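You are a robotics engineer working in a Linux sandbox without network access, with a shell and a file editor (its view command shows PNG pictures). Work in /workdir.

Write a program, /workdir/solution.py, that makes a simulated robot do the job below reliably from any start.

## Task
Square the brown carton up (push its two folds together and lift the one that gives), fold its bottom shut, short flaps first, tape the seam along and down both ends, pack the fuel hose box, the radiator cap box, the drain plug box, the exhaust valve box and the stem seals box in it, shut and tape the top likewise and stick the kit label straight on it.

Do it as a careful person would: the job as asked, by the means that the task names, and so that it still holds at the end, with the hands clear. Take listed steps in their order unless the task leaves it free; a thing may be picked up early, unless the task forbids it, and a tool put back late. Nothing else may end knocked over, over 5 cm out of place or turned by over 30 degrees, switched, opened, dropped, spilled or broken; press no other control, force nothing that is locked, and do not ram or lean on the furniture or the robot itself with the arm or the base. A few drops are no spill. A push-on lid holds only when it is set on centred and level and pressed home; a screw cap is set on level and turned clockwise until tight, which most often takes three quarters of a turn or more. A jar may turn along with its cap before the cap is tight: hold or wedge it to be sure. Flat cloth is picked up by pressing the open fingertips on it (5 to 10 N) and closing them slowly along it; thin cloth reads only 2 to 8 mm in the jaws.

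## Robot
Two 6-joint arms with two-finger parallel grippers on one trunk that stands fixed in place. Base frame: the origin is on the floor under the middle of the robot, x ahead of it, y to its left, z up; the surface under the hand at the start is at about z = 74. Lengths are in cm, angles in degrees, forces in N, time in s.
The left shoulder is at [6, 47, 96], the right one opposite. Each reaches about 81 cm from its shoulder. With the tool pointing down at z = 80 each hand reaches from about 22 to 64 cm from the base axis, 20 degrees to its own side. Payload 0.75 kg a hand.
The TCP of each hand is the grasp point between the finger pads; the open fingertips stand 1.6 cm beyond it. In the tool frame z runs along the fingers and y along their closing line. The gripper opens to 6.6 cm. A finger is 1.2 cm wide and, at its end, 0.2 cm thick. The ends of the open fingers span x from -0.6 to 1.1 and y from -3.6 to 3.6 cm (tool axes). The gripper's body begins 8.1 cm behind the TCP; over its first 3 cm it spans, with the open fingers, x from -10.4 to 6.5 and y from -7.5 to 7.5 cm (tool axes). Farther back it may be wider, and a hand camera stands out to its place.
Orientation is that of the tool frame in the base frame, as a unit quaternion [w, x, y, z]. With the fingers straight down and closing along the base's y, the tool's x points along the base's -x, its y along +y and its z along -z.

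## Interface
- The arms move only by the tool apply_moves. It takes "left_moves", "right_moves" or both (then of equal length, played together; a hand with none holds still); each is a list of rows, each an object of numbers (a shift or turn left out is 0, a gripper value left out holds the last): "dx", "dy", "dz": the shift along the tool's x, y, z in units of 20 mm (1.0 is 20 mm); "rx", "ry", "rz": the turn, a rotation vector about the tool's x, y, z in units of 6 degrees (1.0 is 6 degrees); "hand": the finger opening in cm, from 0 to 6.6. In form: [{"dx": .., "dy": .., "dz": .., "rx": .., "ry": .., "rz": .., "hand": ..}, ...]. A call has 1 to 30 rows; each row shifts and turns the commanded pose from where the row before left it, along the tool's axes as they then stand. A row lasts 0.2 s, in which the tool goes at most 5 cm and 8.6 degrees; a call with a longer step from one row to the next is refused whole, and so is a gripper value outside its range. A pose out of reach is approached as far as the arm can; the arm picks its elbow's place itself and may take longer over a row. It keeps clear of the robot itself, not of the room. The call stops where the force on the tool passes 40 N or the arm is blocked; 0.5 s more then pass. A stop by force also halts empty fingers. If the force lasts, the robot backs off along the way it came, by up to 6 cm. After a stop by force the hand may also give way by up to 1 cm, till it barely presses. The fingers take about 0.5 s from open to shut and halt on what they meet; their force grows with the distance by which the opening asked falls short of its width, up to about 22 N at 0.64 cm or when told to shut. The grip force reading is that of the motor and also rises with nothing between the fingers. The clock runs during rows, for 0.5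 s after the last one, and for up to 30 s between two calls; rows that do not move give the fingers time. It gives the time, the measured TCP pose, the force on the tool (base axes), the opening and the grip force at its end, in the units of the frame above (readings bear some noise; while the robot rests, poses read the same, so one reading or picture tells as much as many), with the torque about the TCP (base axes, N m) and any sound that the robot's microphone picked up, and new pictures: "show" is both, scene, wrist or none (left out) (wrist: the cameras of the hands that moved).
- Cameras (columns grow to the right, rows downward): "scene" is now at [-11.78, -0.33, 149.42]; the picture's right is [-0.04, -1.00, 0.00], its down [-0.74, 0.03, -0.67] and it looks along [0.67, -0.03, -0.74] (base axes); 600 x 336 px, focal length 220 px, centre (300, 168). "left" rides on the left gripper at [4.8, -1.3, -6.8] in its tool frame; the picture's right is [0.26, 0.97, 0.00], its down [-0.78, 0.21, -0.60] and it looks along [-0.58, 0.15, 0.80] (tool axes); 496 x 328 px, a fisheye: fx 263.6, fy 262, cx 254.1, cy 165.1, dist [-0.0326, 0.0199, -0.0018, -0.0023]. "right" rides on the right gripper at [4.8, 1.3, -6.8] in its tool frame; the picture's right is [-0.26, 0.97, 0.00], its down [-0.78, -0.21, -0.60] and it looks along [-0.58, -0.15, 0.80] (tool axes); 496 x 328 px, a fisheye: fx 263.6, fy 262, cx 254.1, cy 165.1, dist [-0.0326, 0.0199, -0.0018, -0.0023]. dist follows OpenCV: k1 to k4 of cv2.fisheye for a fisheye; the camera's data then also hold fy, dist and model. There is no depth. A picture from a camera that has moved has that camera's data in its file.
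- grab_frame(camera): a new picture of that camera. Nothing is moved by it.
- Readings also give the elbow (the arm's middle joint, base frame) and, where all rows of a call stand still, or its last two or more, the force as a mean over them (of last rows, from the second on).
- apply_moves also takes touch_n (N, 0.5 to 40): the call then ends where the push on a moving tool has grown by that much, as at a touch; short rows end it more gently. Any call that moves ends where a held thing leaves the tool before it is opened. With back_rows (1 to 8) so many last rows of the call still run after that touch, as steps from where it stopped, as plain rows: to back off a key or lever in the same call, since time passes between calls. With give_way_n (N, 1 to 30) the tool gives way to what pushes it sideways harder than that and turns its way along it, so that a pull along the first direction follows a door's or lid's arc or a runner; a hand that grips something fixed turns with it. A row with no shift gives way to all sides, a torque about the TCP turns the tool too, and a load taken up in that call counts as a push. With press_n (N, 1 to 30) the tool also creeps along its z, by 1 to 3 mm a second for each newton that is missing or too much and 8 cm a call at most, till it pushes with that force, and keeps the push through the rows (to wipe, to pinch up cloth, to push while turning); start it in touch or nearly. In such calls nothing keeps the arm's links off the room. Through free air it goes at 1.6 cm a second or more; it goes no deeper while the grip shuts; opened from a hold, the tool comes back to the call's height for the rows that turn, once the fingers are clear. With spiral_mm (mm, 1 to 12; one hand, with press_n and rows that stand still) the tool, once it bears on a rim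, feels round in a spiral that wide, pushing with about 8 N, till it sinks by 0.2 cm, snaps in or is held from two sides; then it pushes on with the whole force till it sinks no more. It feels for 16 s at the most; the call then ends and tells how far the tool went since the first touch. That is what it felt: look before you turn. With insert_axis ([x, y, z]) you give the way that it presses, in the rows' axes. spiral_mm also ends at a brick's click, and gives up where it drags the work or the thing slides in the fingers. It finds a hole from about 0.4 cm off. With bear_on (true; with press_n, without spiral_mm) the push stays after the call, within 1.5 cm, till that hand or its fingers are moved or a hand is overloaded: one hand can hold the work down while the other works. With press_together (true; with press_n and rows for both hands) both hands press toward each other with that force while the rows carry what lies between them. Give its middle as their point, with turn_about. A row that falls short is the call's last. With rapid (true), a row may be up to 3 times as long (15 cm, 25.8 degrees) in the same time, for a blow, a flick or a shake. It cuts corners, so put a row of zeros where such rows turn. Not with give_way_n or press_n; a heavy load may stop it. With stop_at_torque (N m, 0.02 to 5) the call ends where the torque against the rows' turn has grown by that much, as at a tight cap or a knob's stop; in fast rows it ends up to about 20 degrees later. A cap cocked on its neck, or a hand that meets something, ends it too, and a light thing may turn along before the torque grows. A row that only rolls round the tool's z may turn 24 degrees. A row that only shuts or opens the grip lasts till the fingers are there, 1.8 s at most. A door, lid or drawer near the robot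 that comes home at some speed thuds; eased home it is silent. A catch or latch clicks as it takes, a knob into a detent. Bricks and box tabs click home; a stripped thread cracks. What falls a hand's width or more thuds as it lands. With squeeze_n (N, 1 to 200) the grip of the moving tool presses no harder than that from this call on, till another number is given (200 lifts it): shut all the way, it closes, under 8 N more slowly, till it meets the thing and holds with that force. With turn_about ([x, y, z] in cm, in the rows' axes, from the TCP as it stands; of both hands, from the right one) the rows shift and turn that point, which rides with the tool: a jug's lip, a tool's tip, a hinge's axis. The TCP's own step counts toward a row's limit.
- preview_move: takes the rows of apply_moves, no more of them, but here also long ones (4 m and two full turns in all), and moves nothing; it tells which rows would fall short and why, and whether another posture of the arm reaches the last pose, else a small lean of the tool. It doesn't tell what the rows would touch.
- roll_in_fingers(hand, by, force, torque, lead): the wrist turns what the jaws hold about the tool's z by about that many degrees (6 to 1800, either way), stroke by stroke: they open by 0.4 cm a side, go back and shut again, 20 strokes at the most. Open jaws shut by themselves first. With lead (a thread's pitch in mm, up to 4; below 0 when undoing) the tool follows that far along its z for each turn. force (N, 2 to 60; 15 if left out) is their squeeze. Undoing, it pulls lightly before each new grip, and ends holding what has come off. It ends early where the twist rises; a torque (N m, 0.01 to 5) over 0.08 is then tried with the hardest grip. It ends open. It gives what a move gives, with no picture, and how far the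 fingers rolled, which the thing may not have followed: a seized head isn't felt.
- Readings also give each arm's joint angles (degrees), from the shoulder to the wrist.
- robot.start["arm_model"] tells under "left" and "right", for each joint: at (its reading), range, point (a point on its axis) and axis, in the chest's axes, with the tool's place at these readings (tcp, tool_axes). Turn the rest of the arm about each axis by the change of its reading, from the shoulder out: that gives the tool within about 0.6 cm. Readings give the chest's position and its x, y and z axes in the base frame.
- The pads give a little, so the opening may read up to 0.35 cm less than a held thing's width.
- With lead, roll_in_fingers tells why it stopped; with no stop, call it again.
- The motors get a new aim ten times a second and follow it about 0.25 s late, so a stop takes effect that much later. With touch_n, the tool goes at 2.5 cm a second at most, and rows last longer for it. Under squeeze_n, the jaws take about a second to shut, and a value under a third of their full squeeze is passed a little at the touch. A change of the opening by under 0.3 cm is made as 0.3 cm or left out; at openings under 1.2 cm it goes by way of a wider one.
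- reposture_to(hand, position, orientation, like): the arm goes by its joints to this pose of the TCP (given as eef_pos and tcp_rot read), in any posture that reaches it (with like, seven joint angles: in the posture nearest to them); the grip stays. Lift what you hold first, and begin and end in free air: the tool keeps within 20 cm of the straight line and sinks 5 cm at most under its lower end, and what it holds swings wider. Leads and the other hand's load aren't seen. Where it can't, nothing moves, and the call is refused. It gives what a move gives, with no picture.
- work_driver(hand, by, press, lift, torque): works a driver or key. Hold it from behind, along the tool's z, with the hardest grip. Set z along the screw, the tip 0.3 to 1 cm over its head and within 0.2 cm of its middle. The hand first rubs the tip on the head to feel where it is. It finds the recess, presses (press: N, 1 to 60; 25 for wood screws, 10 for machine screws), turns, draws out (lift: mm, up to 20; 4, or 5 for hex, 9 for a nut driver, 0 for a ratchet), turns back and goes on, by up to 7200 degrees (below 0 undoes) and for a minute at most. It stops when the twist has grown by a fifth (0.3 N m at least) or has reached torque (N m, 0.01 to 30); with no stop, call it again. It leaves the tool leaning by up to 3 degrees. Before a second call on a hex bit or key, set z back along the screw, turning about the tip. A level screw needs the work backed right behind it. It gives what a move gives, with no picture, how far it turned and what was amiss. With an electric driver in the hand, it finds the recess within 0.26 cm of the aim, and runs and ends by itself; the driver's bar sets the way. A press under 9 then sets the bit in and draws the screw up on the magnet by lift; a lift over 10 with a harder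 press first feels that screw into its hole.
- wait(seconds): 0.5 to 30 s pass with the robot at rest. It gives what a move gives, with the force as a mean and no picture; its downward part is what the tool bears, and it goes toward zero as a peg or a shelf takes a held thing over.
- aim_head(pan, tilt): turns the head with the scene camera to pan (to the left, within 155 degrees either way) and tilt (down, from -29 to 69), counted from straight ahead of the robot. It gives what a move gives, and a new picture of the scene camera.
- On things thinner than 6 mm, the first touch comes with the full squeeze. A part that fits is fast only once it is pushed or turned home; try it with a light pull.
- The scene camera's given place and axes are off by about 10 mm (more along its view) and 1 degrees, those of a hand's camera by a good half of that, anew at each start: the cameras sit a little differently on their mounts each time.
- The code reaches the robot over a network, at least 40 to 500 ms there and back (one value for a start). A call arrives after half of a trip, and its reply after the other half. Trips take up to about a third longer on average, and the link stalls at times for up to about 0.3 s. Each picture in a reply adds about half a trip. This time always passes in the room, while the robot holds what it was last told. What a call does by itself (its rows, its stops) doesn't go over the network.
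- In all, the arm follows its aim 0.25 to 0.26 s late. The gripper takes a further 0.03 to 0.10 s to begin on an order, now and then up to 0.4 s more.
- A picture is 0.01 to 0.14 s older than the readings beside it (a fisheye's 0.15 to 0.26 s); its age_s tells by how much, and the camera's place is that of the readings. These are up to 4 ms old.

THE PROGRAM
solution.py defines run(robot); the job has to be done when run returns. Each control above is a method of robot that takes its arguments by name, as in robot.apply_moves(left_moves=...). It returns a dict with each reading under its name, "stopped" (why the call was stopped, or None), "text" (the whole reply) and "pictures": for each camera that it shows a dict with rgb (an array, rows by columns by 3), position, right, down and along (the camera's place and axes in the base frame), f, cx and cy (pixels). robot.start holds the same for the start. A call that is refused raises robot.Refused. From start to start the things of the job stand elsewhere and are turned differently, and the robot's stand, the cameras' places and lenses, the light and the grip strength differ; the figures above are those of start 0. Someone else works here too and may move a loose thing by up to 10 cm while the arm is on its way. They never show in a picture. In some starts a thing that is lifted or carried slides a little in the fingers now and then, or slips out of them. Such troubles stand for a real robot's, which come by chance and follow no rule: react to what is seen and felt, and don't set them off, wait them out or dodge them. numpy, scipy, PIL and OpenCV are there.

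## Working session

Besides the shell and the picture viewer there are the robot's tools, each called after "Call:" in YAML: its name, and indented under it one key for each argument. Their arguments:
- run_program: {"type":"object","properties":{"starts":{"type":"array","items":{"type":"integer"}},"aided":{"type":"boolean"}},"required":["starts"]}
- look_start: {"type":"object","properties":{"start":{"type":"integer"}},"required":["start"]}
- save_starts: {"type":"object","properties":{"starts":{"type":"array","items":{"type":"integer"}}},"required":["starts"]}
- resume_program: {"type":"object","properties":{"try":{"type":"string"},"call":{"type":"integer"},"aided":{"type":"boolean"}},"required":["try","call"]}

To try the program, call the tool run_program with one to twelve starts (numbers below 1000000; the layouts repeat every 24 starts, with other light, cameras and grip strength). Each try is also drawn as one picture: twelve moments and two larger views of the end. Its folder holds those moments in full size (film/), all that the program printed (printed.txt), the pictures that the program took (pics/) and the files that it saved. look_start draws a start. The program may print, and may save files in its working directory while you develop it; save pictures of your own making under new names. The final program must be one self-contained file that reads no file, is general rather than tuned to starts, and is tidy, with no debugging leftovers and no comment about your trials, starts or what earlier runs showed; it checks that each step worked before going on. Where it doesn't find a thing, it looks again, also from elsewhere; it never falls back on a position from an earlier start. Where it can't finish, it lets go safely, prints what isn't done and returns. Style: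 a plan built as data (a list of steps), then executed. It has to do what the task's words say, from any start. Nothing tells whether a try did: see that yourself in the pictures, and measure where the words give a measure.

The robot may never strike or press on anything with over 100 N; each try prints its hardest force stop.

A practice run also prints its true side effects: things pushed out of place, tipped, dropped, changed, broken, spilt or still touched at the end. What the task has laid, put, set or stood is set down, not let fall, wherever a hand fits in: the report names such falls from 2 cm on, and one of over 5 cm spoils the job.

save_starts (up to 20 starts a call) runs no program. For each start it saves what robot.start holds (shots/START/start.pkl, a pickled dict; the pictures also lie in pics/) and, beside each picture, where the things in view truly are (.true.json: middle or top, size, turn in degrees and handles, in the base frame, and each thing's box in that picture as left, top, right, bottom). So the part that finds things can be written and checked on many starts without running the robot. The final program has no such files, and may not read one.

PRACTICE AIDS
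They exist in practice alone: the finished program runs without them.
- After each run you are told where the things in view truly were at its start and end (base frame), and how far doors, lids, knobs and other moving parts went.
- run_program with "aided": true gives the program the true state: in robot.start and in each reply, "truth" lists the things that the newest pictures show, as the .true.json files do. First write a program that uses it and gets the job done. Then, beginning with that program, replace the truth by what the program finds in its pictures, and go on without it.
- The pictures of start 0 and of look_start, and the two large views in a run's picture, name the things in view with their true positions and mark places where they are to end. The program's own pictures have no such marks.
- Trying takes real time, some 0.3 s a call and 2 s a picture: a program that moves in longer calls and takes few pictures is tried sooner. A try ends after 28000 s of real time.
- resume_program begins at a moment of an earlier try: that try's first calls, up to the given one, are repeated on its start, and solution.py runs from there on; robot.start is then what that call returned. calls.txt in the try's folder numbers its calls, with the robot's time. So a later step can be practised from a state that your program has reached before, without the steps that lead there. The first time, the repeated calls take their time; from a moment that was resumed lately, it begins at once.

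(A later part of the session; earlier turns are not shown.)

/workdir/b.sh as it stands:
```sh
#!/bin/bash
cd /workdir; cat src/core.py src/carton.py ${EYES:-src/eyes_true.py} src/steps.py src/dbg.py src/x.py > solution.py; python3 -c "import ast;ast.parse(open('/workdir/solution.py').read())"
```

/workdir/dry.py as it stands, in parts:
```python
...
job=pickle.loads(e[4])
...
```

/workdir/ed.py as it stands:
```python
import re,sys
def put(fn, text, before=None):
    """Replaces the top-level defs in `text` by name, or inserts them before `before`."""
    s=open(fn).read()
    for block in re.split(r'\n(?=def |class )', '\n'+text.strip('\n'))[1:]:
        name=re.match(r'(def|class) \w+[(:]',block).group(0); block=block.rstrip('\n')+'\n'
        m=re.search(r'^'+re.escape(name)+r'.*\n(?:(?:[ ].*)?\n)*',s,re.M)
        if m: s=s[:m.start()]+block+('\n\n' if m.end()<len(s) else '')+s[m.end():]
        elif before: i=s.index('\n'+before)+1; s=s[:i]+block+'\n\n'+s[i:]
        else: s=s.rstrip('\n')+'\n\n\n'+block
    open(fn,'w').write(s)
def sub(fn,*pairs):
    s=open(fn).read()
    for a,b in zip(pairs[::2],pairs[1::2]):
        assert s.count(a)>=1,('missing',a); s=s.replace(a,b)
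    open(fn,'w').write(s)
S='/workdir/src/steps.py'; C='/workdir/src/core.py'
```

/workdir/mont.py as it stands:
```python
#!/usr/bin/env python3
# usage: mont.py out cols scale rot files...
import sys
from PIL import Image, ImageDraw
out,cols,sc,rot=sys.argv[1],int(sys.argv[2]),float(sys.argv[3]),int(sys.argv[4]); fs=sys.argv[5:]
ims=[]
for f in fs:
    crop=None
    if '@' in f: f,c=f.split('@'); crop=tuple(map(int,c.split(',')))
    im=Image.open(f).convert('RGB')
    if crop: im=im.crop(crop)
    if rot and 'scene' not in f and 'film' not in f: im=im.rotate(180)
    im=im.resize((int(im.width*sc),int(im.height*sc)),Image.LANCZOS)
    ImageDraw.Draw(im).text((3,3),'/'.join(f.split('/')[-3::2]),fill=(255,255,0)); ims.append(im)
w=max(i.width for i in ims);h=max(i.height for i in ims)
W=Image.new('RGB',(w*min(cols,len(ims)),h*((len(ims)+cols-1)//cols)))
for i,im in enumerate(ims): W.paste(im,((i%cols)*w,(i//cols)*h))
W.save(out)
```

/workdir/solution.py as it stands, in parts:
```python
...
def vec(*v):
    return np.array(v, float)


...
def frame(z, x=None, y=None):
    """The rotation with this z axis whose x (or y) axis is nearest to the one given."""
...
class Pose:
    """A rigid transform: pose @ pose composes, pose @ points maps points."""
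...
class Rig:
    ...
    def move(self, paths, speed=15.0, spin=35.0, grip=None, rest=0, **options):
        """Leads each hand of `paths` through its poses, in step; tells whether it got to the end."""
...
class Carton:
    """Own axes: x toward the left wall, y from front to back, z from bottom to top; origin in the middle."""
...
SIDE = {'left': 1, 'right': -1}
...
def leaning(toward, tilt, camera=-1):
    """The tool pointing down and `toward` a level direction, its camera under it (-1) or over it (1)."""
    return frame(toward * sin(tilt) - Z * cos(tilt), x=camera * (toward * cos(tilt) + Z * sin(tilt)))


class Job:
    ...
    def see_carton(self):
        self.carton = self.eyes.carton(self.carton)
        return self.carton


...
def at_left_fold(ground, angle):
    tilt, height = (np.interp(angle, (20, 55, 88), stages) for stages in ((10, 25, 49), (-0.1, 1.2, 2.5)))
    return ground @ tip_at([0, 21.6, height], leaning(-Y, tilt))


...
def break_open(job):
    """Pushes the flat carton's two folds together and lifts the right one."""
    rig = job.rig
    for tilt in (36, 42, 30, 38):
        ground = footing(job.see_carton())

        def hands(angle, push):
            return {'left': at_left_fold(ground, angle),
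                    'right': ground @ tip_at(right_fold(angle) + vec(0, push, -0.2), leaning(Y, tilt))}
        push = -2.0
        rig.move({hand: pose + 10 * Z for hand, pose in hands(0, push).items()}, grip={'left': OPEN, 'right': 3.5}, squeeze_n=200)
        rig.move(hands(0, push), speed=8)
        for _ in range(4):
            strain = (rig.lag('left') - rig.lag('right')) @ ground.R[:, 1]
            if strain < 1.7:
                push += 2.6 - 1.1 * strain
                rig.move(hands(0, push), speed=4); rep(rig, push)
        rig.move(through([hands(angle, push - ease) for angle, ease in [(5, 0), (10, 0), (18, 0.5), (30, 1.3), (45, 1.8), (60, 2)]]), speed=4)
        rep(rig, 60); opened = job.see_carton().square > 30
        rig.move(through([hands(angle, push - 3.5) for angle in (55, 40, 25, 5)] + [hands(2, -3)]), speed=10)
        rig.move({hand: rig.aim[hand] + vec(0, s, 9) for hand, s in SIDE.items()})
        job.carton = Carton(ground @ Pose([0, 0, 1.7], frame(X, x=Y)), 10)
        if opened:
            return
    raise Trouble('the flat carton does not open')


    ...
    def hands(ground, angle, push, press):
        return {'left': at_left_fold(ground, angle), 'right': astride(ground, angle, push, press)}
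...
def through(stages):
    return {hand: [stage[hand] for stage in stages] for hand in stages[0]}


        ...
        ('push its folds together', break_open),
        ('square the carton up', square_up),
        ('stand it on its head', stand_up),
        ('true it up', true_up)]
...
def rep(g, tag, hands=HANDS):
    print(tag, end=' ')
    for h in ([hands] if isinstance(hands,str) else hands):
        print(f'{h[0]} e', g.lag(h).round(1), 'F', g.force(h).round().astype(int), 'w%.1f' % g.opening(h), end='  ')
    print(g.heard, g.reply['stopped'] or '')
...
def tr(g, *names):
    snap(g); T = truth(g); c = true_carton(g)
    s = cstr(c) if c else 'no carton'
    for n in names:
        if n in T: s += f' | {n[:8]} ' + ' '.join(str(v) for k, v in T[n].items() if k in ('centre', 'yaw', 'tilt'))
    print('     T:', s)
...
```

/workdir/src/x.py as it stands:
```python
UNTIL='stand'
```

```bash
cd /workdir && tail -32 runs/026*/solution.py; tail -42 runs/029*/solution.py; cut -c1-160 runs/029*/printed.txt | sed 's/ *$//' | head -50
```

```text
    for (w, e) in fl:
        h, al, d, _ = c.flap(w, e); t = T[f'{w} {e} flap']
        A += [h, h + d * FLAP / 2]; B += [t['pivot'], t['centre']]
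    if len(A) < 4: return None
    A = np.array(A); B = np.array(B)
    R = Rotation.align_vectors(B - B.mean(0), A - A.mean(0))[0].as_matrix()
    c.pose = Pose(B.mean(0) - R @ A.mean(0), R); c.res = np.abs(c.pose @ A - B).max(); c.seen = fl; c.sq_seen = bool(sq)
    return c
def cstr(c):
    seen = getattr(c, 'seen', c.flaps)
    f = lambda e: ' '.join(f'{w[0]}{c.flaps[w, e]:.0f}' for w in WALLS if (w, e) in seen)
    return f'p {c.pose.p} u {c.pose.R[:,0]} w {c.pose.R[:,2]} sq {c.square:.1f} bot[{f("bottom")}] top[{f("top")}]'
def tr(g, *names):
    T = truth(g); c = true_carton(g)
    s = cstr(c) + (f' res {c.res:.2f}' if c.res > 0.25 else '') if c else 'no carton'
    for n in names:
        if n in T: s += f' | {n[:8]} ' + ' '.join(str(v) for k, v in T[n].items() if k in ('centre', 'yaw', 'tilt', 'handles'))
    print('     T:', s)
def main(g, mem):
    g.robot.n=127
    snap(g); c=true_carton(g); tr(g)
    C=Pose([*c.pose.p[:2],92.32],rot(Z,heading(c.pose.R[:,0])-90))
    S={'left':1,'right':-1}
    def P(h,a,r=5.0,off=0.5):
        s=S[h]; t=np.interp(a,[0,90,150,180],[50,25,5,-5])
        R=frame([0,-s*sin(t),-cos(t)],x=[0,-s,0])
        return C@tip_at([0,s*(12.17-r*sin(a)+off*cos(a)),r*cos(a)+off*sin(a)],R)
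    for a,w in [(140,0)]*4+[(140,30),(140,30),(160,0),(175,0),(190,0),(205,0)]:
        g.move({h:[P(h,b) for b in np.linspace(80,a,6)] for h in HANDS}); 
        if w: g.robot.wait(seconds=w)
        rep(g,f'{a} {w}'); snap(g); tr(g)
        g.move({h:[P(h,b) for b in np.linspace(a,55,6)] for h in HANDS}); snap(g); tr(g)
    for n in names:
        if n in T: s += f' | {n[:8]} ' + ' '.join(str(v) for k, v in T[n].items() if k in ('centre', 'yaw', 'tilt', 'handles'))
    print('     T:', s)

def gun_grip(psi, side=1, a=18.5, depth=0.0):
    return Pose([3.3, a, 0], frame([0,-cos(psi),-sin(psi)], x=side*vec(0,sin(psi),-cos(psi)))).back(-depth)
def gun_at(p, d, lean):
    a=Z*cos(lean)+d*sin(lean); c=np.cross(-d,Z)
    return Pose(p, frame(c,y=a))
def gs(g):
    t=truth(g).get('red tape gun')
    print('     G:', t and (t['centre'],t['yaw'],t['tilt'],t['handles'], 'in tool', g.pose('right').inv()@np.array([t['centre'],t['handles'][0]]).round(1).tolist()), [(n,t) for n,t in truth(g).items() if 'tape' in n and 'gun' not in n])
def topframe(g):
    snap(g); c=true_carton(g); tr(g)
    return Pose(c.pose.p+5.08*Z,rot(Z,wrap(heading(c.pose.R[:,0]),180)))
def main(g, mem):
    K=topframe(g)
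    def RT(s,t=40): return frame([0,-s*sin(t),-cos(t)],x=-X)
    def F(s,a,r=5.5,off=0.5,t=40,x=0):
        return K@tip_at([x,s*(8.67-r*sin(a)+off*cos(a)),r*cos(a)+off*sin(a)],RT(s,t))
    g.move({'left':[F(1,0,off=5),K@tip_at([0,11,-2.5],RT(1,60)),K@tip_at([0,8.3,-2.5],RT(1,60))],'right':F(-1,0,off=5)},grip={'left':0,'right':0})
    for aa in [(0,15,30),(45,60),(75,90,110)]:
        g.move({'right':[F(-1,a) for a in aa]},speed=8); rep(g,f'f{aa}'); snap(g); tr(g)
    K=topframe(g)
    g.move({'left':[K@tip_at([0,11,-2.5],RT(1,60)),F(1,0,off=2)]})
    for aa in [(0,15,30),(45,60),(75,90)]:
        g.move({'left':[F(1,a) for a in aa]},speed=8); rep(g,f'f{aa}'); snap(g); tr(g)
    RS=frame([sin(45),0,-cos(45)],x=-Z)
    K=topframe(g)
    g.move({'left':[K@tip_at([-4,3,1.5],RT(1,30)),K@tip_at([-8,3,1.5],RS)]},speed=8); snap(g); tr(g)
    g.move({'left':K@tip_at([-8,0,1.5],RS)},grip={'left':6.6})
    g.move({'left':K@tip_at([-8,0,-1.7],RS)},speed=5); rep(g,'hold'); 
    g.move({'right':g.aim['right']+vec(0,-12,10)}); K=topframe(g)
    h='right'
    GUN=Pose([35,-25.6,76.9],frame(Z,y=-Y))
    G=GUN@gun_grip(52,1,18.8)
    g.reach({h:[Pose([35,-35,105],frame(-Z,x=-Y)),G.back(8)]},grip={h:6.6}); rep(g,'above',h)
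    g.reach({h:G}); rep(g,'at',h)
    g.grip({h:0},squeeze_n=200); rep(g,'grip',h)
    g.move({h:G+25*Z},speed=8)
    Kg=gun_grip(49,1,18.8)
    g.move({h:[gun_at([40,-22,92],-X,10)@Kg,K@gun_at([16,0,-2],-X,10)@Kg]}); rep(g,'ready',h); snap(g); gs(g); tr(g)
resumed (np.float64(0.05999999999999517), 180, '../027_start5/state2.pkl')
     T: p [36.89 -6.25 87.62] u [-1.    0.03  0.  ] w [-0. -0. -1.] sq 87.7 bot[f1 r98 b-0 l96] top[f0]
f(0, 15, 30) l #183 p [37.47  3.95 91.07] e [0.3  0.52 0.07] [-0.   0.   0.1] F [-3.4  9.4  1.3] T [-0.02  0.05 -0.08] w 0.0 q [ 39  25 105  87  44 -29]
f(0, 15, 30) r #183 p [ 36.91 -14.59  99.43] e [ 0.23 -0.96  0.49] [-0.  -0.2 -0.4] F [ -3.5 -10.4   1.6] T [-0.07  0.11  0.09] w 0.0 q [ 33   4 107  42  52  13
     T: p [36.92 -5.88 87.82] u [-1.    0.03 -0.  ] w [-0.   -0.02 -1.  ] sq 87.8 bot[f12 r98 b-0 l96] top[b1]
f(45, 60) l #185 p [37.63  4.11 91.04] e [0.46 0.68 0.04] [ 0.1 -0.   0.2] F [-3.7  9.5  0.9] T [ 0.02  0.06 -0.11] w 0.0 q [ 39  25 105  86  44 -29]
f(45, 60) r #185 p [ 37.18 -12.58  97.69] e [ 0.43 -1.14  0.58] [-0.2 -0.5 -0.7] F [ -4.1 -11.9   4. ] T [-0.14  0.05  0.11] w 0.0 q [ 35   8 106  42  48  14]
     T: p [36.9  -5.7  87.62] u [-1.    0.03  0.  ] w [-0.  0. -1.] sq 87.7 bot[f46 r98 b-0 l96] top[b4]
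f(75, 90, 110) l #187 p [37.55  4.05 91.03] e [0.38 0.62 0.03] [0.1 0.  0. ] F [-4.   8.3  1. ] T [-0.01  0.05 -0.08] w 0.0 q [ 39  25 105  86  44 -29]
f(75, 90, 110) r #187 p [ 37.54 -10.79  94.77] e [ 0.77 -0.18  2.26] [ 2.  -1.7 -0.9] F [ 1.1 -6.  14.3] T [0.02 0.12 0.07] w 0.0 q [ 37  12 107  49  42   6]
     T: p [36.99 -5.77 87.62] u [-1.    0.03  0.  ] w [-0.  0. -1.] sq 88.1 bot[f90 r98 b-0 l96] top[b4]
     T: p [36.99 -5.77 87.62] u [-1.    0.03  0.  ] w [-0.  0. -1.] sq 88.1 bot[f90 r98 b-0 l96] top[b4]
f(0, 15, 30) l #191 p [37.69  2.59 99.25] e [0.49 0.98 0.31] [ 0.2 -0.2  0.4] F [-3.2 10.1 -0.2] T [ 0.05  0.13 -0.1 ] w 0.0 q [45 20 84 36 52 26]
f(0, 15, 30) r #191 p [ 37.54 -10.71  94.74] e [ 0.77 -0.1   2.23] [ 2.2 -1.6 -1. ] F [ 1.  -4.8 14.6] T [0.1  0.07 0.04] w 0.0 q [ 37  12 107  50  42   6]
     T: p [37.   -5.68 87.62] u [-1.    0.03 -0.  ] w [ 0. -0. -1.] sq 88.1 bot[f90 r98 b16 l96] top[f0]
f(45, 60) l #193 p [37.67  0.22 97.98] e [0.53 0.81 0.87] [-0.2 -0.5  0.5] F [-3.5  9.8  3.7] T [ 0.05  0.12 -0.14] w 0.0 q [47 24 82 36 50 28]
f(45, 60) r #193 p [ 37.54 -10.71  94.74] e [ 0.77 -0.1   2.23] [ 2.2 -1.6 -1. ] F [ 1.6 -5.2 14.1] T [0.1  0.08 0.04] w 0.0 q [ 37  12 107  50  42   6]
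     T: p [37.   -5.68 87.62] u [-1.    0.03 -0.  ] w [ 0. -0. -1.] sq 88.1 bot[f90 r98 b41 l96] top[f0]
f(75, 90) l #195 p [37.55 -1.38 96.06] e [0.44 0.2  1.63] [-1.2 -0.7  0.6] F [1.4 1.7 7.8] T [ 0.05  0.13 -0.02] w 0.0 q [48 26 81 38 46 26]
f(75, 90) r #195 p [ 37.54 -10.71  94.74] e [ 0.77 -0.1   2.23] [ 2.2 -1.6 -1. ] F [ 1.2 -2.8 13.1] T [0.05 0.03 0.1 ] w 0.0 q [ 37  12 107  50  42   6]
     T: p [37.   -5.69 87.62] u [-1.    0.03 -0.  ] w [ 0. -0. -1.] sq 88.1 bot[f90 r98 b64 l96] top[f0]
     T: p [37.   -5.69 87.62] u [-1.    0.03 -0.  ] w [ 0. -0. -1.] sq 88.1 bot[f90 r98 b64 l96] top[f0]
     T: p [36.3  -5.58 87.62] u [-1.    0.02  0.  ] w [-0. -0. -1.] sq 92.1 bot[f90 r98 b78 l96] top[f-0]
hold l #201 p [28.34 -5.41 95.21] e [0.47 0.03 3.08] [-0.2 -2.5 -1. ] F [-4.5  3.6 22.5] T [1.05 0.04 0.37] w 6.6 q [ 82  38  66 -49  72  93]
hold r #201 p [ 37.54 -10.68  94.7 ] e [ 0.77 -0.07  2.19] [ 2.1 -1.6 -1. ] F [-1.  -7.7 16.5] T [ 0.07  0.06 -0.01] w 0.0 q [ 37  12 107  50  42   6]
     T: p [36.3  -6.24 87.62] u [-1.    0.02  0.  ] w [-0.  0. -1.] sq 92.1 bot[f87 r98 b90 l96] top[b-2 l0]
above r #207 p [ 31.68 -49.33  82.91] e [ 0.09  0.36 -0.46] [1.8 0.6 0.1] F [ 1.6 -0.6 -3. ] T [-0.06  0.   -0.03] w 6.6 q [ -30   14  132   38   61 -146]
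at r #209 p [ 31.78 -44.2   76.85] e [0.7  0.34 0.45] [ 1.  -1.1  0.1] F [ 1.9 -0.4  0.8] T [0.08 0.05 0.01] w 6.6 q [ -20   24  137   52   48 -156]
grip r #210 p [ 31.68 -44.21  76.75] e [0.6  0.33 0.35] [ 1.  -0.9  0. ] F [ 2.  -2.6  6.6] T [ 0.11 -0.02 -0.02] w 2.21 q [ -20   24  137   52   47 -156]
ready r #213 p [ 52.21  -7.24 109.4 ] e [-0.07 -0.62 -0.39] [ 0.   1.1 -0.4] F [-8.8 -4.1 -8.4] T [ 0.2   0.07 -0.05] w 2.18 q [ 30  31  52  40  67 111]
     G: ([54.4, -8.4, 105.8], -80.0, 59, [[51.8, -3.4, 113.5]], 'in tool', array([[-3.66,  1.64,  1.74],
       [ 5.63,  0.12,  0.17]])) []
     T: p [36.75 -5.65 87.63] u [-1.   -0.04  0.  ] w [-0.  0. -1.] sq 92.0 bot[f86 r98 b90 l96] top[l0]
END call 214
```

```bash
cd /workdir && for r in 051_start6 052_start6 053_start6 054_start6 055_start6 056_start6; do echo "=== $r"; cut -c1-130 runs/$r/printed.txt | sed 's/ *$//; s/  */ /g' | grep -E "T:|@|TROUB|!!" | tail -16; done; awk '/^def break_open/,/^def flap_grips/' runs/051_start6/solution.py | head -5; grep -n "^def \|^UNTIL" runs/052*/solution.py | tail -22 | head -8
```

```text
=== 051_start6
 T: p [ 43.5 -10. 74.7] yaw 90 tilt 90 sq 2 B[] T[]
@7 t10 look over the table
@42 t80 make room
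 T: p [ 43.5 -10. 74.7] yaw 90 tilt 90 sq 2 B[] T[]
@47 t90 slide the flat carton
 T: p [44.4 -2.1 74.7] yaw 89 tilt 90 sq 2 B[] T[]
=== 052_start6
 T: p [44.4 -2.2 74.7] yaw 88 tilt 90 sq 2 B[] T[]
 T: p [44.8 -1.2 74.9] yaw 89 tilt 90 sq 4 B[] T[]
 T: p [44.9 -0.6 76.8] yaw 89 tilt 90 sq 17 B[] T[]
 T: p [45. 3.4 82.6] yaw 88 tilt 90 sq 63 B[] T[]
 T: p [45.6 7.5 84.8] yaw 89 tilt 98 sq 99 B[] T[]
@65 t118 square the carton up
 T: p [45.4 -1.7 78.3] yaw 93 tilt 90 sq 28 B[] T[]
 T: p [45.4 -1.7 78.3] yaw 93 tilt 90 sq 28 B[] T[]
 T: p [45.6 0.1 79.3] yaw 97 tilt 111 sq 2 B[b-12] T[]
 T: p [38.2 2.8 86.3] yaw 94 tilt 137 sq 22 B[b-4] T[]
 T: p [32.2 1.6 92.7] yaw 94 tilt 176 sq 36 B[b-3] T[]
 T: p [34.9 1.8 89.9] yaw 94 tilt 175 sq 36 B[b-3] T[]
TROUBLE the left hand cannot reach [ 45. 0. 101.] [ 43.6 54. 15.8 21.2 95.3 -40.5] ['stand_up:518', 'move:241', '_command:2
=== 053_start6
 T: p [44.4 -2.2 74.7] yaw 88 tilt 90 sq 2 B[] T[]
 T: p [45.2 2.5 81.3] yaw 89 tilt 90 sq 54 B[] T[]
 T: p [45. 6.6 83.2] yaw 90 tilt 90 sq 89 B[] T[]
@53 t107 square the carton up
 T: p [44.7 -1.9 77.7] yaw 91 tilt 90 sq 23 B[] T[]
 !! short at call 56 ["left hand out of reach, approached as far as the arm can: row 3 (row 3: the arm would meet the robot's bo
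 T: p [44.7 -1.9 77.7] yaw 91 tilt 90 sq 23 B[] T[]
 T: p [44.7 -1.9 77.7] yaw 91 tilt 90 sq 23 B[] T[]
 T: p [44.7 -1.9 77.7] yaw 91 tilt 90 sq 23 B[] T[]
 T: p [44.7 -1.9 77.7] yaw 91 tilt 90 sq 23 B[] T[]
 T: p [44.7 -1.8 77.7] yaw 91 tilt 90 sq 23 B[] T[]
 T: p [44.7 -1.8 77.7] yaw 91 tilt 90 sq 23 B[] T[]
@69 t128 stand it on its head
 T: p [44.7 -1.9 77.7] yaw 91 tilt 90 sq 23 B[] T[]
TROUBLE the right hand cannot reach [ 30. -23. 90.] [ 62.7 -6.4 153.6 -116.4 34.9 193.3] ['true_up:525', 'move:241', '_com
=== 054_start6
 T: p [46.3 10.2 74.7] yaw 90 tilt 90 sq 2 B[] T[]
 T: p [46.3 10.2 74.7] yaw 90 tilt 90 sq 2 B[] T[]
 T: p [46.3 10.2 74.7] yaw 90 tilt 90 sq 2 B[] T[]
@79 t139 square the carton up
 T: p [46.2 10.2 74.7] yaw 90 tilt 90 sq 2 B[] T[]
 !! short at call 81 ["left hand out of reach, approached as far as the arm can: row 27 (row 27: the arm would meet the robot's
 !! short at call 82 ["left hand out of reach, approached as far as the arm can: row 1 (row 1: the arm would meet the robot's bo
 T: p [46.2 10.2 74.7] yaw 90 tilt 90 sq 2 B[] T[]
 T: p [46.2 10.2 74.7] yaw 90 tilt 90 sq 2 B[] T[]
 T: p [46.2 10.2 74.7] yaw 90 tilt 90 sq 2 B[] T[]
 T: p [46.3 10.2 74.7] yaw 90 tilt 90 sq 2 B[] T[]
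 T: p [46.3 10.2 74.7] yaw 90 tilt 90 sq 2 B[] T[]
 T: p [46.3 10.2 74.7] yaw 90 tilt 90 sq 2 B[] T[]
@95 t162 stand it on its head
 T: p [46.2 10.2 74.7] yaw 90 tilt 90 sq 2 B[] T[]
TROUBLE the right hand cannot reach [ 31. -18. 91.] [ 64. -1. 142.5 -106.4 28.7 191.1] ['true_up:532', 'move:241', '_com
=== 055_start6
=== 056_start6
453:def slide_flat(job):
464:def square_up(job):
487:def flap_grips(carton, lean, spread, square=None):
498:def through(stages):
502:def stand_up(job):
524:def true_up(job):
547:def rep(g, tag, hands=HANDS):
552:def truth(g):
```

```bash
cd /workdir && for r in 038 041 042 043; do echo "=== $r"; awk '/^def main/{p=1} p' runs/${r}_*/solution.py | cut -c1-210;  cut -c1-135 runs/${r}_*/printed.txt | sed 's/ *$//; s/  */ /g' | grep -v "^ *G:" | head -22; done
```

```text
=== 038
def main(g, mem):
    h='right'; G=g.aim[h]; Kg=gun_grip(55,-1,17.8)
    for z in (0,2,4,6,8,10,13,16,20,25):
        g.move({h:G+z*Z},speed=5); print(z,g.opening(h),heard(g),end=''); snap(g); Kg=gk(g,Pose(),Kg) or Kg
resumed (np.float64(0.030000000000015348), 347, '../037_start5/state2.pkl')
0 2.21 G: roller [ 33.92 -25.8 76.9 ] lean -90 c [0. 0. 1.] | tcp [ 3.01 18.42 -0.27] z [ 0.02 -0.57 -0.82]
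2 2.18 G: roller [ 32.48 -25.65 76.9 ] lean -48 c [0.05 0.07 1. ] | tcp [ 3.06 18.41 -0.4 ] z [-0.05 -0.63 -0.78]
4 2.18 G: roller [ 32.07 -25.77 78.23] lean -44 c [0.08 0.1 0.99] | tcp [ 2.95 18.32 -0.3 ] z [-0.07 -0.65 -0.76]
6 2.18 G: roller [ 31.88 -25.78 80.06] lean -41 c [0.06 0.1 0.99] | tcp [ 2.97 18.27 -0.3 ] z [-0.06 -0.65 -0.76]
8 2.18 G: roller [ 31.38 -25.84 81.78] lean -42 c [0.08 0.11 0.99] | tcp [ 2.95 18.16 -0.21] z [-0.07 -0.66 -0.75]
10 2.18 G: roller [ 31.44 -25.85 83.68] lean -40 c [0.08 0.11 0.99] | tcp [ 2.91 18.18 -0.14] z [-0.07 -0.66 -0.75]
13 2.18 G: roller [ 31.58 -26.02 86.42] lean -37 c [0.07 0.12 0.99] | tcp [ 2.93 18.02 -0.11] z [-0.06 -0.67 -0.74]
16 2.18 G: roller [ 31.74 -26.19 89.14] lean -37 c [0.1 0.12 0.99] | tcp [ 2.92 18. 0.03] z [-0.08 -0.67 -0.74]
20 2.18 G: roller [ 31.98 -26.36 92.78] lean -34 c [0.09 0.13 0.99] | tcp [ 2.92 17.95 0.13] z [-0.07 -0.67 -0.74]
25 2.18 G: roller [ 32.45 -26.58 97.53] lean -28 c [0.1 0.14 0.98] | tcp [ 3. 17.82 0.14] z [-0.07 -0.69 -0.73]
END call 367
=== 041
def main(g, mem):
    h='right'; Kg=gun_grip(47,-1,17.8)
    K=topframe(g); Kg=gk(g,K,Kg); K=K.turned(Z,180)
    def P(x,z,l,y=0): return K@gun_at([x,y,z],X,l)@Kg
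    jq(g,h)
    for x,z,l in [(-17,-5,-25),(-15,-5,-25),(-15,-3,-25),(-15,-1,-25),(-15,3,-25),(-15,5,-20),(-10,5,-10),(0,5,10),(0,3,10),(0,6,10)]:
        g.move({h:P(x,z,l)},speed=5); jq(g,h,(x,z,l))
        if z in(-3,3): g.reply=g.robot.wait(seconds=3); jq(g,h,'   wait')
resumed (np.float64(0.08000000000000718), 379, '../040_start5/state2.pkl')
 T: p [ 35.51 -12.25 87.63] u [-0.9 0.43 -0. ] w [ 0. 0. -1.] sq 90.4 bot[f91 b90 l97] top[b-2]
 q [32. 65.] dq [ 0.2 1.2 -0.6 -1.1 0.3 0.6] tau [ 0.2 0.8 0.7 -0.3 0.1 0. ] ez -1.0
(-17, -5, -25) q [37. 60.] dq [ 0.2 0.8 1. -0.9 -0.3 -0. ] tau [ 1.5 2.8 3.3 -1.1 1.7 -0. ] ez -1.6
(-15, -5, -25) q [36. 65.] dq [-0.2 3.9 -0.4 -0.9 0.3 0.5] tau [-1.8 2.9 -0.3 -0.5 -1.9 -0. ] ez -3.8
(-15, -3, -25) q [35. 64.] dq [-0.2 3.8 0.9 -0.4 -0.3 -0.1] tau [ 0.1 4.3 2.5 -1.2 -0.1 -0. ] ez -4.3
 wait q [35. 64.] dq [-0.2 3.8 0.7 -0.5 -0.1 -0. ] tau [ 0. 4. 2.5 -1.1 -0. -0. ] ez -4.2
(-15, -1, -25) q [35. 60.] dq [-0.1 3.6 1.1 -0.5 -0.3 0. ] tau [-0. 4.2 2.4 -1.1 -0.2 -0. ] ez -4.3
(-15, 3, -25) q [34. 51.] dq [-0.2 2.5 0.8 -0.3 -0.1 -0.2] tau [ 0.6 3.4 2.8 -1. 1. -0. ] ez -3.0
 wait q [34. 51.] dq [-0.2 2.5 0.7 -0.5 -0.1 0. ] tau [ 0.5 3.5 2.9 -1.1 1.1 -0. ] ez -3.0
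(-15, 5, -20) q [31. 51.] dq [-0.3 3.7 -0.2 -0.5 0.6 0.5] tau [-1.7 2.3 -0.4 -0.4 -1.8 -0. ] ez -3.7
(-10, 5, -10) q [13. 74.] dq [-0.4 3.4 -0.2 0. 0.4 0.5] tau [-1.2 1.3 -0.8 -0. -1.3 0. ] ez -2.9
(0, 5, 10) q [-10. 98.] dq [-0.5 2.6 -0.2 1. 0.9 -0.3] tau [-0.4 1.8 -0. 0. -0.4 0.1] ez -2.2
(0, 3, 10) q [-10. 102.] dq [-0.4 2.1 -0.4 0.8 0.7 -0. ] tau [-0.3 0.2 -1.4 0.1 -0.8 0.1] ez -1.6 heard: rip
 wait q [-10. 102.] dq [-0.4 2.1 -0.3 0.7 0.5 0. ] tau [-0.1 0.3 -1.1 0.1 -0.6 0.1] ez -1.6
(0, 6, 10) q [-10. 98.] dq [-0.3 1.7 1.2 0.3 0.1 0. ] tau [ 0. 3.3 3.7 -0. 1.3 0.1] ez -2.3
END call 393
=== 042
def main(g, mem):
    h='right'; A=g.aim[h]+2*Z
    def ud(tag):
        for v in ([0,0,2],[4,4,2],[0,0,2],[0,0,0]):
            g.move({h:A+vec(*v)},speed=5); jq(g,h,tag+str(v))
    ud('a'); resync(g,h,A); jq(g,h,'resync'); ud('b')
    K=topframe(g).turned(Z,180); Kg=gun_grip(52,-1,18.4)
    def P(x,z,l,y=0): return K@gun_at([x,y,z],X,l)@Kg
    for x,z,l in [(-17,6,-10),(-17,-5,-25),(-16.5,-5,-25),(-16,-5,-25),(-15,-5,-25),(-17,-5,-25),(-17,6,-10)]:
        g.move({h:P(x,z,l)},speed=5); jq(g,h,(x,z,l))
    print(g.reply['text'][:100],'...',g.reply['text'][-200:])
    ud('c')
resumed (np.float64(0.009999999999990905), 393, '../041_start5/state2.pkl')
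a[0, 0, 2] q [-10. 88.] dq [-0.2 0.6 1. 0.2 0.2 0.2] tau [-0.2 2.8 4.1 -0.1 1.8 0.1] ez -1.3
a[4, 4, 2] q [ 1. 77.] dq [-0. 0.3 1.4 0. 0.1 0.5] tau [0.5 3.3 4.8 0. 2.3 0.1] ez -1.4
a[0, 0, 2] q [-8. 88.] dq [-0.2 2.7 -0. 0.1 0.6 0.5] tau [-0.2 2.1 0.2 0. -0.5 0.1] ez -2.3
a[0, 0, 0] q [-9. 92.] dq [-0.3 2.8 -0.3 0.2 0.8 0.3] tau [-0.1 2. 0. 0.1 -0.5 0.1] ez -2.2
resync q [-9. 92.] dq [-0.2 2.5 0.3 0.2 0.5 0.3] tau [-0.1 2.1 -0. 0.1 -0.6 0.1] ez -2.4
b[0, 0, 2] q [-9. 89.] dq [-0.2 1.7 1.6 0.4 -0.1 -0. ] tau [-0.4 2.8 3.4 -0.2 1.3 0.1] ez -2.6
b[4, 4, 2] q [ 0. 77.] dq [ 0. 0.3 1.7 0.1 -0. 0.3] tau [0.5 2.7 4.2 0.1 2.1 0.1] ez -1.6
b[0, 0, 2] q [-8. 88.] dq [-0.2 2.5 0.4 0.2 0.3 0.3] tau [-0.1 1.4 -0.2 0.1 -0.5 0.1] ez -2.4
b[0, 0, 0] q [-9. 92.] dq [-0.1 2.6 0.1 -0.1 0.6 0.5] tau [-0.3 1.5 -0.4 0. -0.7 0.1] ez -2.3
 T: p [ 35.51 -12.26 87.62] u [-0.9 0.43 0. ] w [-0. 0. -1.] sq 90.3 bot[f91 r98 b91 l96] top[]
(-17, 6, -10) q [24. 53.] dq [ 0.3 0.5 1.3 -1.3 0. 0.2] tau [ 1.4 2.6 3.3 -0.6 2. 0. ] ez -1.6 heard: snap
(-17, -5, -25) q [38. 58.] dq [ 0.1 0.9 0.7 -1.3 0.1 -0.1] tau [ 1.6 2.8 3.3 -1.1 1.8 -0. ] ez -1.6
(-16.5, -5, -25) q [38. 58.] dq [-0.2 2.3 -0.5 -1.3 0.7 0.3] tau [-1. 1.6 -0.1 -0.4 -1. -0.1] ez -2.3
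(-16, -5, -25) q [38. 60.] dq [-0.1 3.4 -0.5 -1.2 0.6 0.4] tau [-1.3 2.4 -0.2 -0.4 -1.6 -0. ] ez -3.3
(-15, -5, -25) q [37. 64.] dq [-0.1 3.9 -0.5 -1.3 0.5 0.3] tau [-1.9 2.8 -0.2 -0.6 -1.8 -0. ] ez -3.9
(-17, -5, -25) q [38. 58.] dq [ 0.1 0.7 1.2 -0.7 0. -0.2] tau [ 1. 2.1 2.9 -1. 1.7 -0. ] ez -1.6
(-17, 6, -10) q [28. 52.] dq [-0.3 3.7 0.5 -0.7 0.6 0.2] tau [-0.1 4. 2.6 -0.9 0.4 0. ] ez -4.1
clock: 641.6
left_eef_pos: [37.57, -5.62, 94.14]
left_tcp_rot: [0.311, 0.491, 0.791, -0.189]
left_fo ... tool's z of: [220.0, -120.0]
=== 043
def main(g, mem):
    h='right'
    K=topframe(g); Kg=gk(g,K,gun_grip(52,-1,18.4)); K=K.turned(Z,180)
    def P(x,z,l,y=-0.7): return K@gun_at([x,y,z],X,l)@Kg
    g.move({h:[P(-8,9,0),P(7,6,30)]},speed=8); print(heard(g))
    for x,z,l in [(8,2,30),(11,2,45),(13,2,58),(14,1,62),(13.8,0,62),(13,-1,62),(12.5,-2,62),(12,-3,62),(12,-4,62),(11.5,-5,62),(11.5,-6,62),(12.5,-6,45),(13,-6,30),(16,-6,25),(20,-4,25),(24,0,20),(22,10,0)]:
        g.move({h:P(x,z,l)},speed=5); gq(g,K,Kg,f'{x,z,l}')
    g.move({h:P(0,10,0,18)}); print(heard(g)); snap(g)
resumed (np.float64(0.07000000000001094), 414, '../042_start5/state2.pkl')
 T: p [ 35.51 -12.26 87.62] u [-0.9 0.43 0. ] w [-0. 0. -1.] sq 90.3 bot[f91 r98 b90 l96] top[]

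(8, 2, 30) F[ 0.9 -0.5 -2.6] T-0.25 dK[ 0. -0.] roller[ 7.1 -0.7 2.2] lean 31 c[ 0.05 1. -0.02]
(11, 2, 45) F[-3.4 4. -6.8] T-0.34 dK[ 0. -0.] roller[10.5 -0.6 2.1] lean 46 c[ 0.03 1. -0.02]
(13, 2, 58) F[-4.1 4.4 -5.3] T-0.35 dK[ 0. -0.] roller[12.8 -0.8 2. ] lean 59 c[ 0.02 1. -0.03]
(14, 1, 62) F[-5. 4.4 -4.6] T-0.38 dK[ 0. -0.] roller[13.9 -1.1 0.9] lean 63 c[ 0.02 1. -0.05]
(13.8, 0, 62) F[ 1.2 -0.3 -2.6] T-0.26 dK[ 0. -0.] roller[14. -1.1 0.4] lean 63 c[ 0.01 1. -0.05]
(13, -1, 62) F[ 3.1 -1.3 -1.2] T-0.38 dK[-0. -0.] roller[13.5 -1.1 -0.7] lean 63 c[ 0.01 1. -0.05]
(12.5, -2, 62) F[ 3.3 0.3 -1.5] T-0.53 dK[-0. -0.] roller[13.6 -1.3 -1.8] lean 61 c[ 0.01 1. -0.07]
(12, -3, 62) F[ 5.4 -0.8 -1.6] T-0.71 dK[-0. -0.] roller[13.5 -1.5 -3.1] lean 60 c[-0.01 1. -0.07] heard: rip
(12, -4, 62) F[ 5.6 0.1 -0.9] T-0.67 dK[-0. -0.] roller[13.5 -1.5 -4.1] lean 60 c[-0.01 1. -0.07]
(11.5, -5, 62) F[ 6.4 0.1 -1.4] T-0.79 dK[-0. -0.] roller[13.6 -1.6 -5.5] lean 58 c[-0.01 1. -0.07]
(11.5, -6, 62) F[ 6.5 0.5 -1.8] T-0.79 dK[-0. -0.] roller[13.6 -1.7 -6.3] lean 59 c[-0.01 1. -0.07]
(12.5, -6, 45) F[ 7.3 -4.7 -5. ] T-0.29 dK[-0.1 -0. ] roller[13.8 -1.6 -7.3] lean 43 c[-0. 1. -0.03]
(13, -6, 30) F[13.3 -5.1 2. ] T-0.65 dK[-0.2 -0.2] roller[15.4 -1.4 -6.4] lean 27 c[ 0.01 1. -0.03]
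(16, -6, 25) F[ 0.8 1.5 -5. ] T-0.29 dK[-0.2 -0.2] roller[16.4 -0.8 -7.1] lean 24 c[ 0.03 1. -0.02]
(20, -4, 25) F[-3.6 4.8 -6.6] T-0.20 dK[-0.2 -0.2] roller[19.8 -1. -4.3] lean 24 c[ 0.03 1. -0.03]
(24, 0, 20) F[-4.8 4.1 -6.2] T-0.16 dK[-0.2 -0.2] roller[23.6 -0.8 -0.3] lean 20 c[ 0.02 1. -0.02] heard: snap
(22, 10, 0) F[-0.3 -0.6 -7.9] T-0.06 dK[-0.2 -0.2] roller[21.7 -0.5 7.4] lean 0 c[0.07 1. 0.05]

END call 452
```

```bash
cd /workdir && for r in 030 031 032 033 034 035 039 040; do echo "=== $r"; grep -h "T: p" runs/${r}_*/printed.txt | sed 's/ *$//; s/  */ /g; s/ w \[[^]]*\]//; s/top.*//' | sed -n '1p;$p'; done;  awk '/^def main/{p=1} p' runs/035_*/solution.py | cut -c1-220; awk '/^def main/{p=1} p' runs/039_*/solution.py | cut -c1-220; awk '/^def main/{p=1} p' runs/031_*/solution.py | cut -c1-220
```

```text
=== 030
 T: p [36.75 -5.65 87.63] u [-1. -0.04 0. ] sq 92.0 bot[f86 r98 b90 l96] 
 T: p [29.76 -5.11 87.62] u [-1. -0.04 0. ] sq 87.7 bot[f84 r98 b90 l96] 
=== 031
 T: p [36.65 -5.63 87.63] u [-1. -0.04 0. ] sq 90.6 bot[f85 b89 l96] 
 T: p [36.65 -5.5 87.62] u [-1. -0.04 0. ] sq 90.5 bot[f91 b90 l96] 
=== 032
 T: p [36.65 -5.5 87.63] u [-1. -0.04 0. ] sq 90.5 bot[f91 r98 b90 l96] 
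 T: p [36.59 -5.45 87.63] u [-1. -0.05 0. ] sq 90.5 bot[f91 r98 b90 l96] 
=== 033
 T: p [36.65 -5.5 87.63] u [-1. -0.04 0. ] sq 90.5 bot[f91 r98 b90 l96] 
 T: p [36.65 -5.28 87.62] u [-1. -0.04 0. ] sq 90.5 bot[f91 r98 b90 l96] 
=== 034
 T: p [36.65 -5.28 87.62] u [-1. -0.04 0. ] sq 90.5 bot[f91 r98 b90 l96] 
 T: p [36.66 -5.06 87.62] u [-1. -0.04 0. ] sq 90.5 bot[f91 r98 b91 l96] 
=== 035
 T: p [36.65 -5.28 87.62] u [-1. -0.04 0. ] sq 90.5 bot[f91 r98 b90 l96] 
 T: p [ 38.75 -10.89 87.63] u [-0.95 0.32 0. ] sq 90.5 bot[f91 r98 b90 l96] 
=== 039
 T: p [36.72 -9.44 87.64] u [-0.94 0.33 -0. ] sq 90.4 bot[f91 b90 l97] 
 T: p [36.72 -9.44 87.64] u [-0.94 0.33 -0. ] sq 90.4 bot[f91 b90 l97] 
=== 040
 T: p [36.71 -9.45 87.62] u [-0.94 0.33 -0. ] sq 90.4 bot[f91 b90 l97] 
 T: p [ 35.51 -12.25 87.63] u [-0.9 0.43 -0. ] sq 90.4 bot[f91 b90 l97] 
def main(g, mem):
    h='right'
    g.aim['left']=g.aim['left']+vec(0.4,0,3.1)
    g.move({'left':g.aim['left']+vec(-3,20,3)}); resync(g,'left',g.pose('left')); rep(g,'l','left')
    K=topframe(g); Kg=gk(g,K,gun_grip(80,1,18.8)); K=K.turned(Z,180)
    def P(x,z,l,y=0): return K@gun_at([x,y,z],X,l)@Kg
    R=frame([0,sin(50),-cos(50)],x=-Y)
    hold=lambda z,x=0,y=-2: tip_at([x,y,z],R)
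    g.move({'left':[K@hold(-3,-6,-14),K@hold(-3,-6,-8.8)]})
    K2=Pose([35,-9,K.p[2]],rot(Z,155))
    g.move({'left':K2@hold(-3,-6,-8.8)},speed=5,spin=15); rep(g,'moved','left')
    g.move({'left':[K2@hold(0,-6,-13),K2@hold(5,0,-20)]})
    K=topframe(g).turned(Z,180); mem['K']=(K.p,K.R)
    R=frame([0,sin(35),-cos(35)],x=-Y)
    g.move({'left':[K@hold(4,0,-6),K@hold(-2,0,-6)]}); rep(g,'hold','left')
    g.move({h:[P(-16,4,-10),P(-16,-5,-25)]},speed=8); Kg=gq(g,K,Kg,'pre') or Kg
    for x,z,l in [(-14.5,-5,-25),(-13.5,-5,-25),(-12.5,-5,-25),(-11.5,-5,-25),(-11.5,-3,-25),(-11.5,-1,-25),(-11.8,1,-25),(-11.5,2.5,-20),(-10,1.5,-10),(-7,0.5,0),(0,0.5,10),(10,0.5,30),(12,0.3,45),(12.8,-0.5,52),(12.5,-
        g.move({h:P(x,z,l)},speed=5); gq(g,K,Kg,f'{x,z,l}')
def main(g, mem):
    h='right'; Kg=gun_grip(47,-1,17.8)
    path=swing(h,g.aim[h],gun_at([45,-28,94],vec(cos(145),sin(145),0),0)@Kg)
    print(np.array([(p@Kg.inv()).p for p in path[::2]]).round().tolist())
    g.move({h:path},spin=25); print(heard(g))
    K=topframe(g); Kg=gk(g,K,Kg); K=K.turned(Z,180)
    def P(x,z,l,y=0): return K@gun_at([x,y,z],X,l)@Kg
    R=frame([0,sin(50),-cos(50)],x=-Y)
    hold=lambda z,x=0,y=-2: tip_at([x,y,z],R)
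    g.move({'left':[K@hold(-3,-6,-14),K@hold(-3,-6,-8.8)]})
    K2=Pose([35,-10,K.p[2]],rot(Z,140))
    g.move({'left':K2@hold(-3,-6,-8.8)},speed=5,spin=15)
    g.move({'left':[K2@hold(0,-6,-13),K2@hold(5,0,-20)]})
    K=topframe(g).turned(Z,180); mem['K']=(K.p,K.R)
    R=K.R.T@frame([0.3,-sin(40),-cos(40)],x=Y)
    g.move({'left':[K@hold(4,0,-6),K@hold(-2,0,-6)]},grip={'left':2}); rep(g,'hold','left')
    K=topframe(g).turned(Z,180)
    g.move({h:[P(-17,2,-10),P(-16,-5,-25)]},speed=8); Kg=gq(g,K,Kg,'pre') or Kg
    for x,z,l in [(-13.5,-5,-35),(-12,-5,-35),(-12,-3,-35),(-12,-1,-35),(-12,1,-35),(-12,3,-25),(-10,2.5,-10),(-7,0.5,0),(0,0.5,10),(10,0.5,30),(12,0.5,45),(13,0,55),(13,-1.5,60),(12,-3,60),(12,-4.5,60),(12,-6,60)]:
        g.move({h:P(x,z,l)},speed=5); gq(g,K,Kg,f'{x,z,l}')
def main(g, mem):
    h='right'
    K=topframe(g); Kg=gk(g,K,gun_grip(80,1,18.8))
    def P(x,z,l): return K@gun_at([x,0,z],-X,l)@Kg
    for x,z,l in [(13,3,5),(13,6,15),(10,6,20),(6,4,20),(5,0.5,20),(2,0.5,20)]:
        g.move({h:P(x,z,l)},speed=5); rep(g,f'{x,z,l}',h); snap(g,'scene','left'); gk(g,K,Kg); tr(g)
```

```bash
cd /workdir && ls runs/043*/film; python3 mont.py v/a.png 2 0.8 0 $(ls runs/043*/film/* | sed -n '5p;14p')
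```

```text
00_610s.png
01_652s.png
02_662s.png
03_666s.png
04_669s.png
05_672s.png
06_674s.png
07_676s.png
08_680s.png
09_684s.png
10_690s.png
11_693s.png
```

View /workdir/v/a.png

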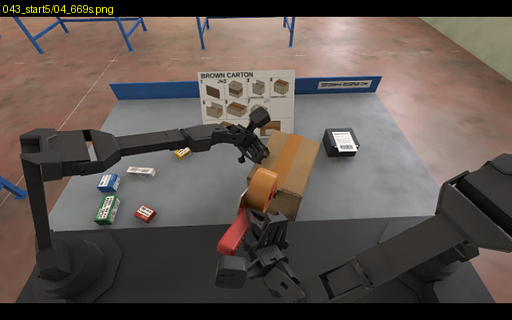

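```bash
cd /workdir && cat > /tmp/e.py <<'EOF'
from ed import *
import re
s=open(S).read()
s=re.sub(r'def square_up\(job\):.*?\n\n\n(?=def flap_grips)','',s,flags=re.S)
s=s.replace("        ('square the carton up', square_up),\n","")
open(S,'w').write(s)
sub(S,"""        rep(rig, 60); opened = job.see_carton().square > 30
        rig.move(through([hands(angle, push - 3.5) for angle in (55, 40, 25, 5)] + [hands(2, -3)]), speed=10)
        rig.move({hand: rig.aim[hand] + vec(0, s, 9) for hand, s in SIDE.items()})
        job.carton = Carton(ground @ Pose([0, 0, 1.7], frame(X, x=Y)), 10)
""","""        opened = job.see_carton().square > 30
        if opened:
            rig.move(through([hands(angle, push - 2) for angle in (75, 88, 98)]), speed=5); rep(rig, 98); tr(rig)
        back = (85, 70, 55, 40, 25, 15) if opened else (40, 20, 5)
        rig.move(through([hands(angle, push - 3.5) for angle in back] + [hands(back[-1], -3)]), speed=10)
        rig.move({hand: rig.aim[hand] + vec(0, s, 9) for hand, s in SIDE.items()})
        job.carton = Carton(ground @ Pose([0, 0.7, 3.8], frame(X, x=Y)), 25)
""",
"((10, 25, 49), (-0.1, 1.2, 2.5))","((10, 25, 49), (-0.1, 0.8, 1.8))",
"leaning(Y, tilt))}","leaning(Y, np.interp(angle, (60, 95), (tilt, 50))))}")
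EOF
python3 /tmp/e.py; awk '/^def square_up/,/^def flap_grips/' runs/053_start6/solution.py | head -24; echo "UNTIL='zzz'" > src/x.py; ./b.sh; ./dry.py 050 43
```

```text
def square_up(job):
    rig = job.rig
    here, there = footing(job.see_carton()), Pose([44, -3.5, TABLE])

    def hands(at, angle, push, up, tilt):
        return {'left': at @ tip_at([0, 21.7, 0], leaning(-Y, np.interp(angle, (55, 88), (25, 49)))),
                'right': at @ tip_at([0, -3.5 - WIDTH * cos(angle) + push, WIDTH * sin(angle) + up], leaning(Y, tilt))}
    start = hands(here, 0, -1.5, -0.1, 25)
    rig.move({hand: start[hand] + 10 * Z for hand in HANDS}, grip=dict.fromkeys(HANDS, 3.5), squeeze_n=200)
    rig.move(start, speed=8)
    rig.move(through([hands(here, *stage) for stage in [(0, 3.5, 0, 25), (2, 3.7, 1, 25), (6, 3.7, 1, 30), (12, 3.2, 1, 35),
                                                        (20, 2.3, 0.5, 35), (30, 1.7, 0, 35), (55, 1.2, -1, 35)]]), speed=3)
    rep(rig, '55'); tr(rig)
    rig.move(through([hands(there, angle, 1.2, -1.5, 15 + angle / 3) for angle in (55, 70, 80, 90)]), speed=8)
    rep(rig, '90'); tr(rig)
    rig.move(through([hands(there, angle, 0, -1, 35) for angle in (80, 65, 50, 35, 25)]), speed=10)
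    rig.move({hand: [rig.aim[hand] + vec(0, 3 * s, 2), rig.aim[hand] + vec(0, 4 * s, 10), READY[hand]] for hand, s in SIDE.items()})
    job.carton = Carton(Pose([44, -2, 78.8], frame(X, x=Y)), 31)


def flap_grips(carton, lean, spread, square=None):
DRY FAIL push its folds together the flat carton does not open ["break_open:500 raise Trouble('the flat carton does not open')"]
```

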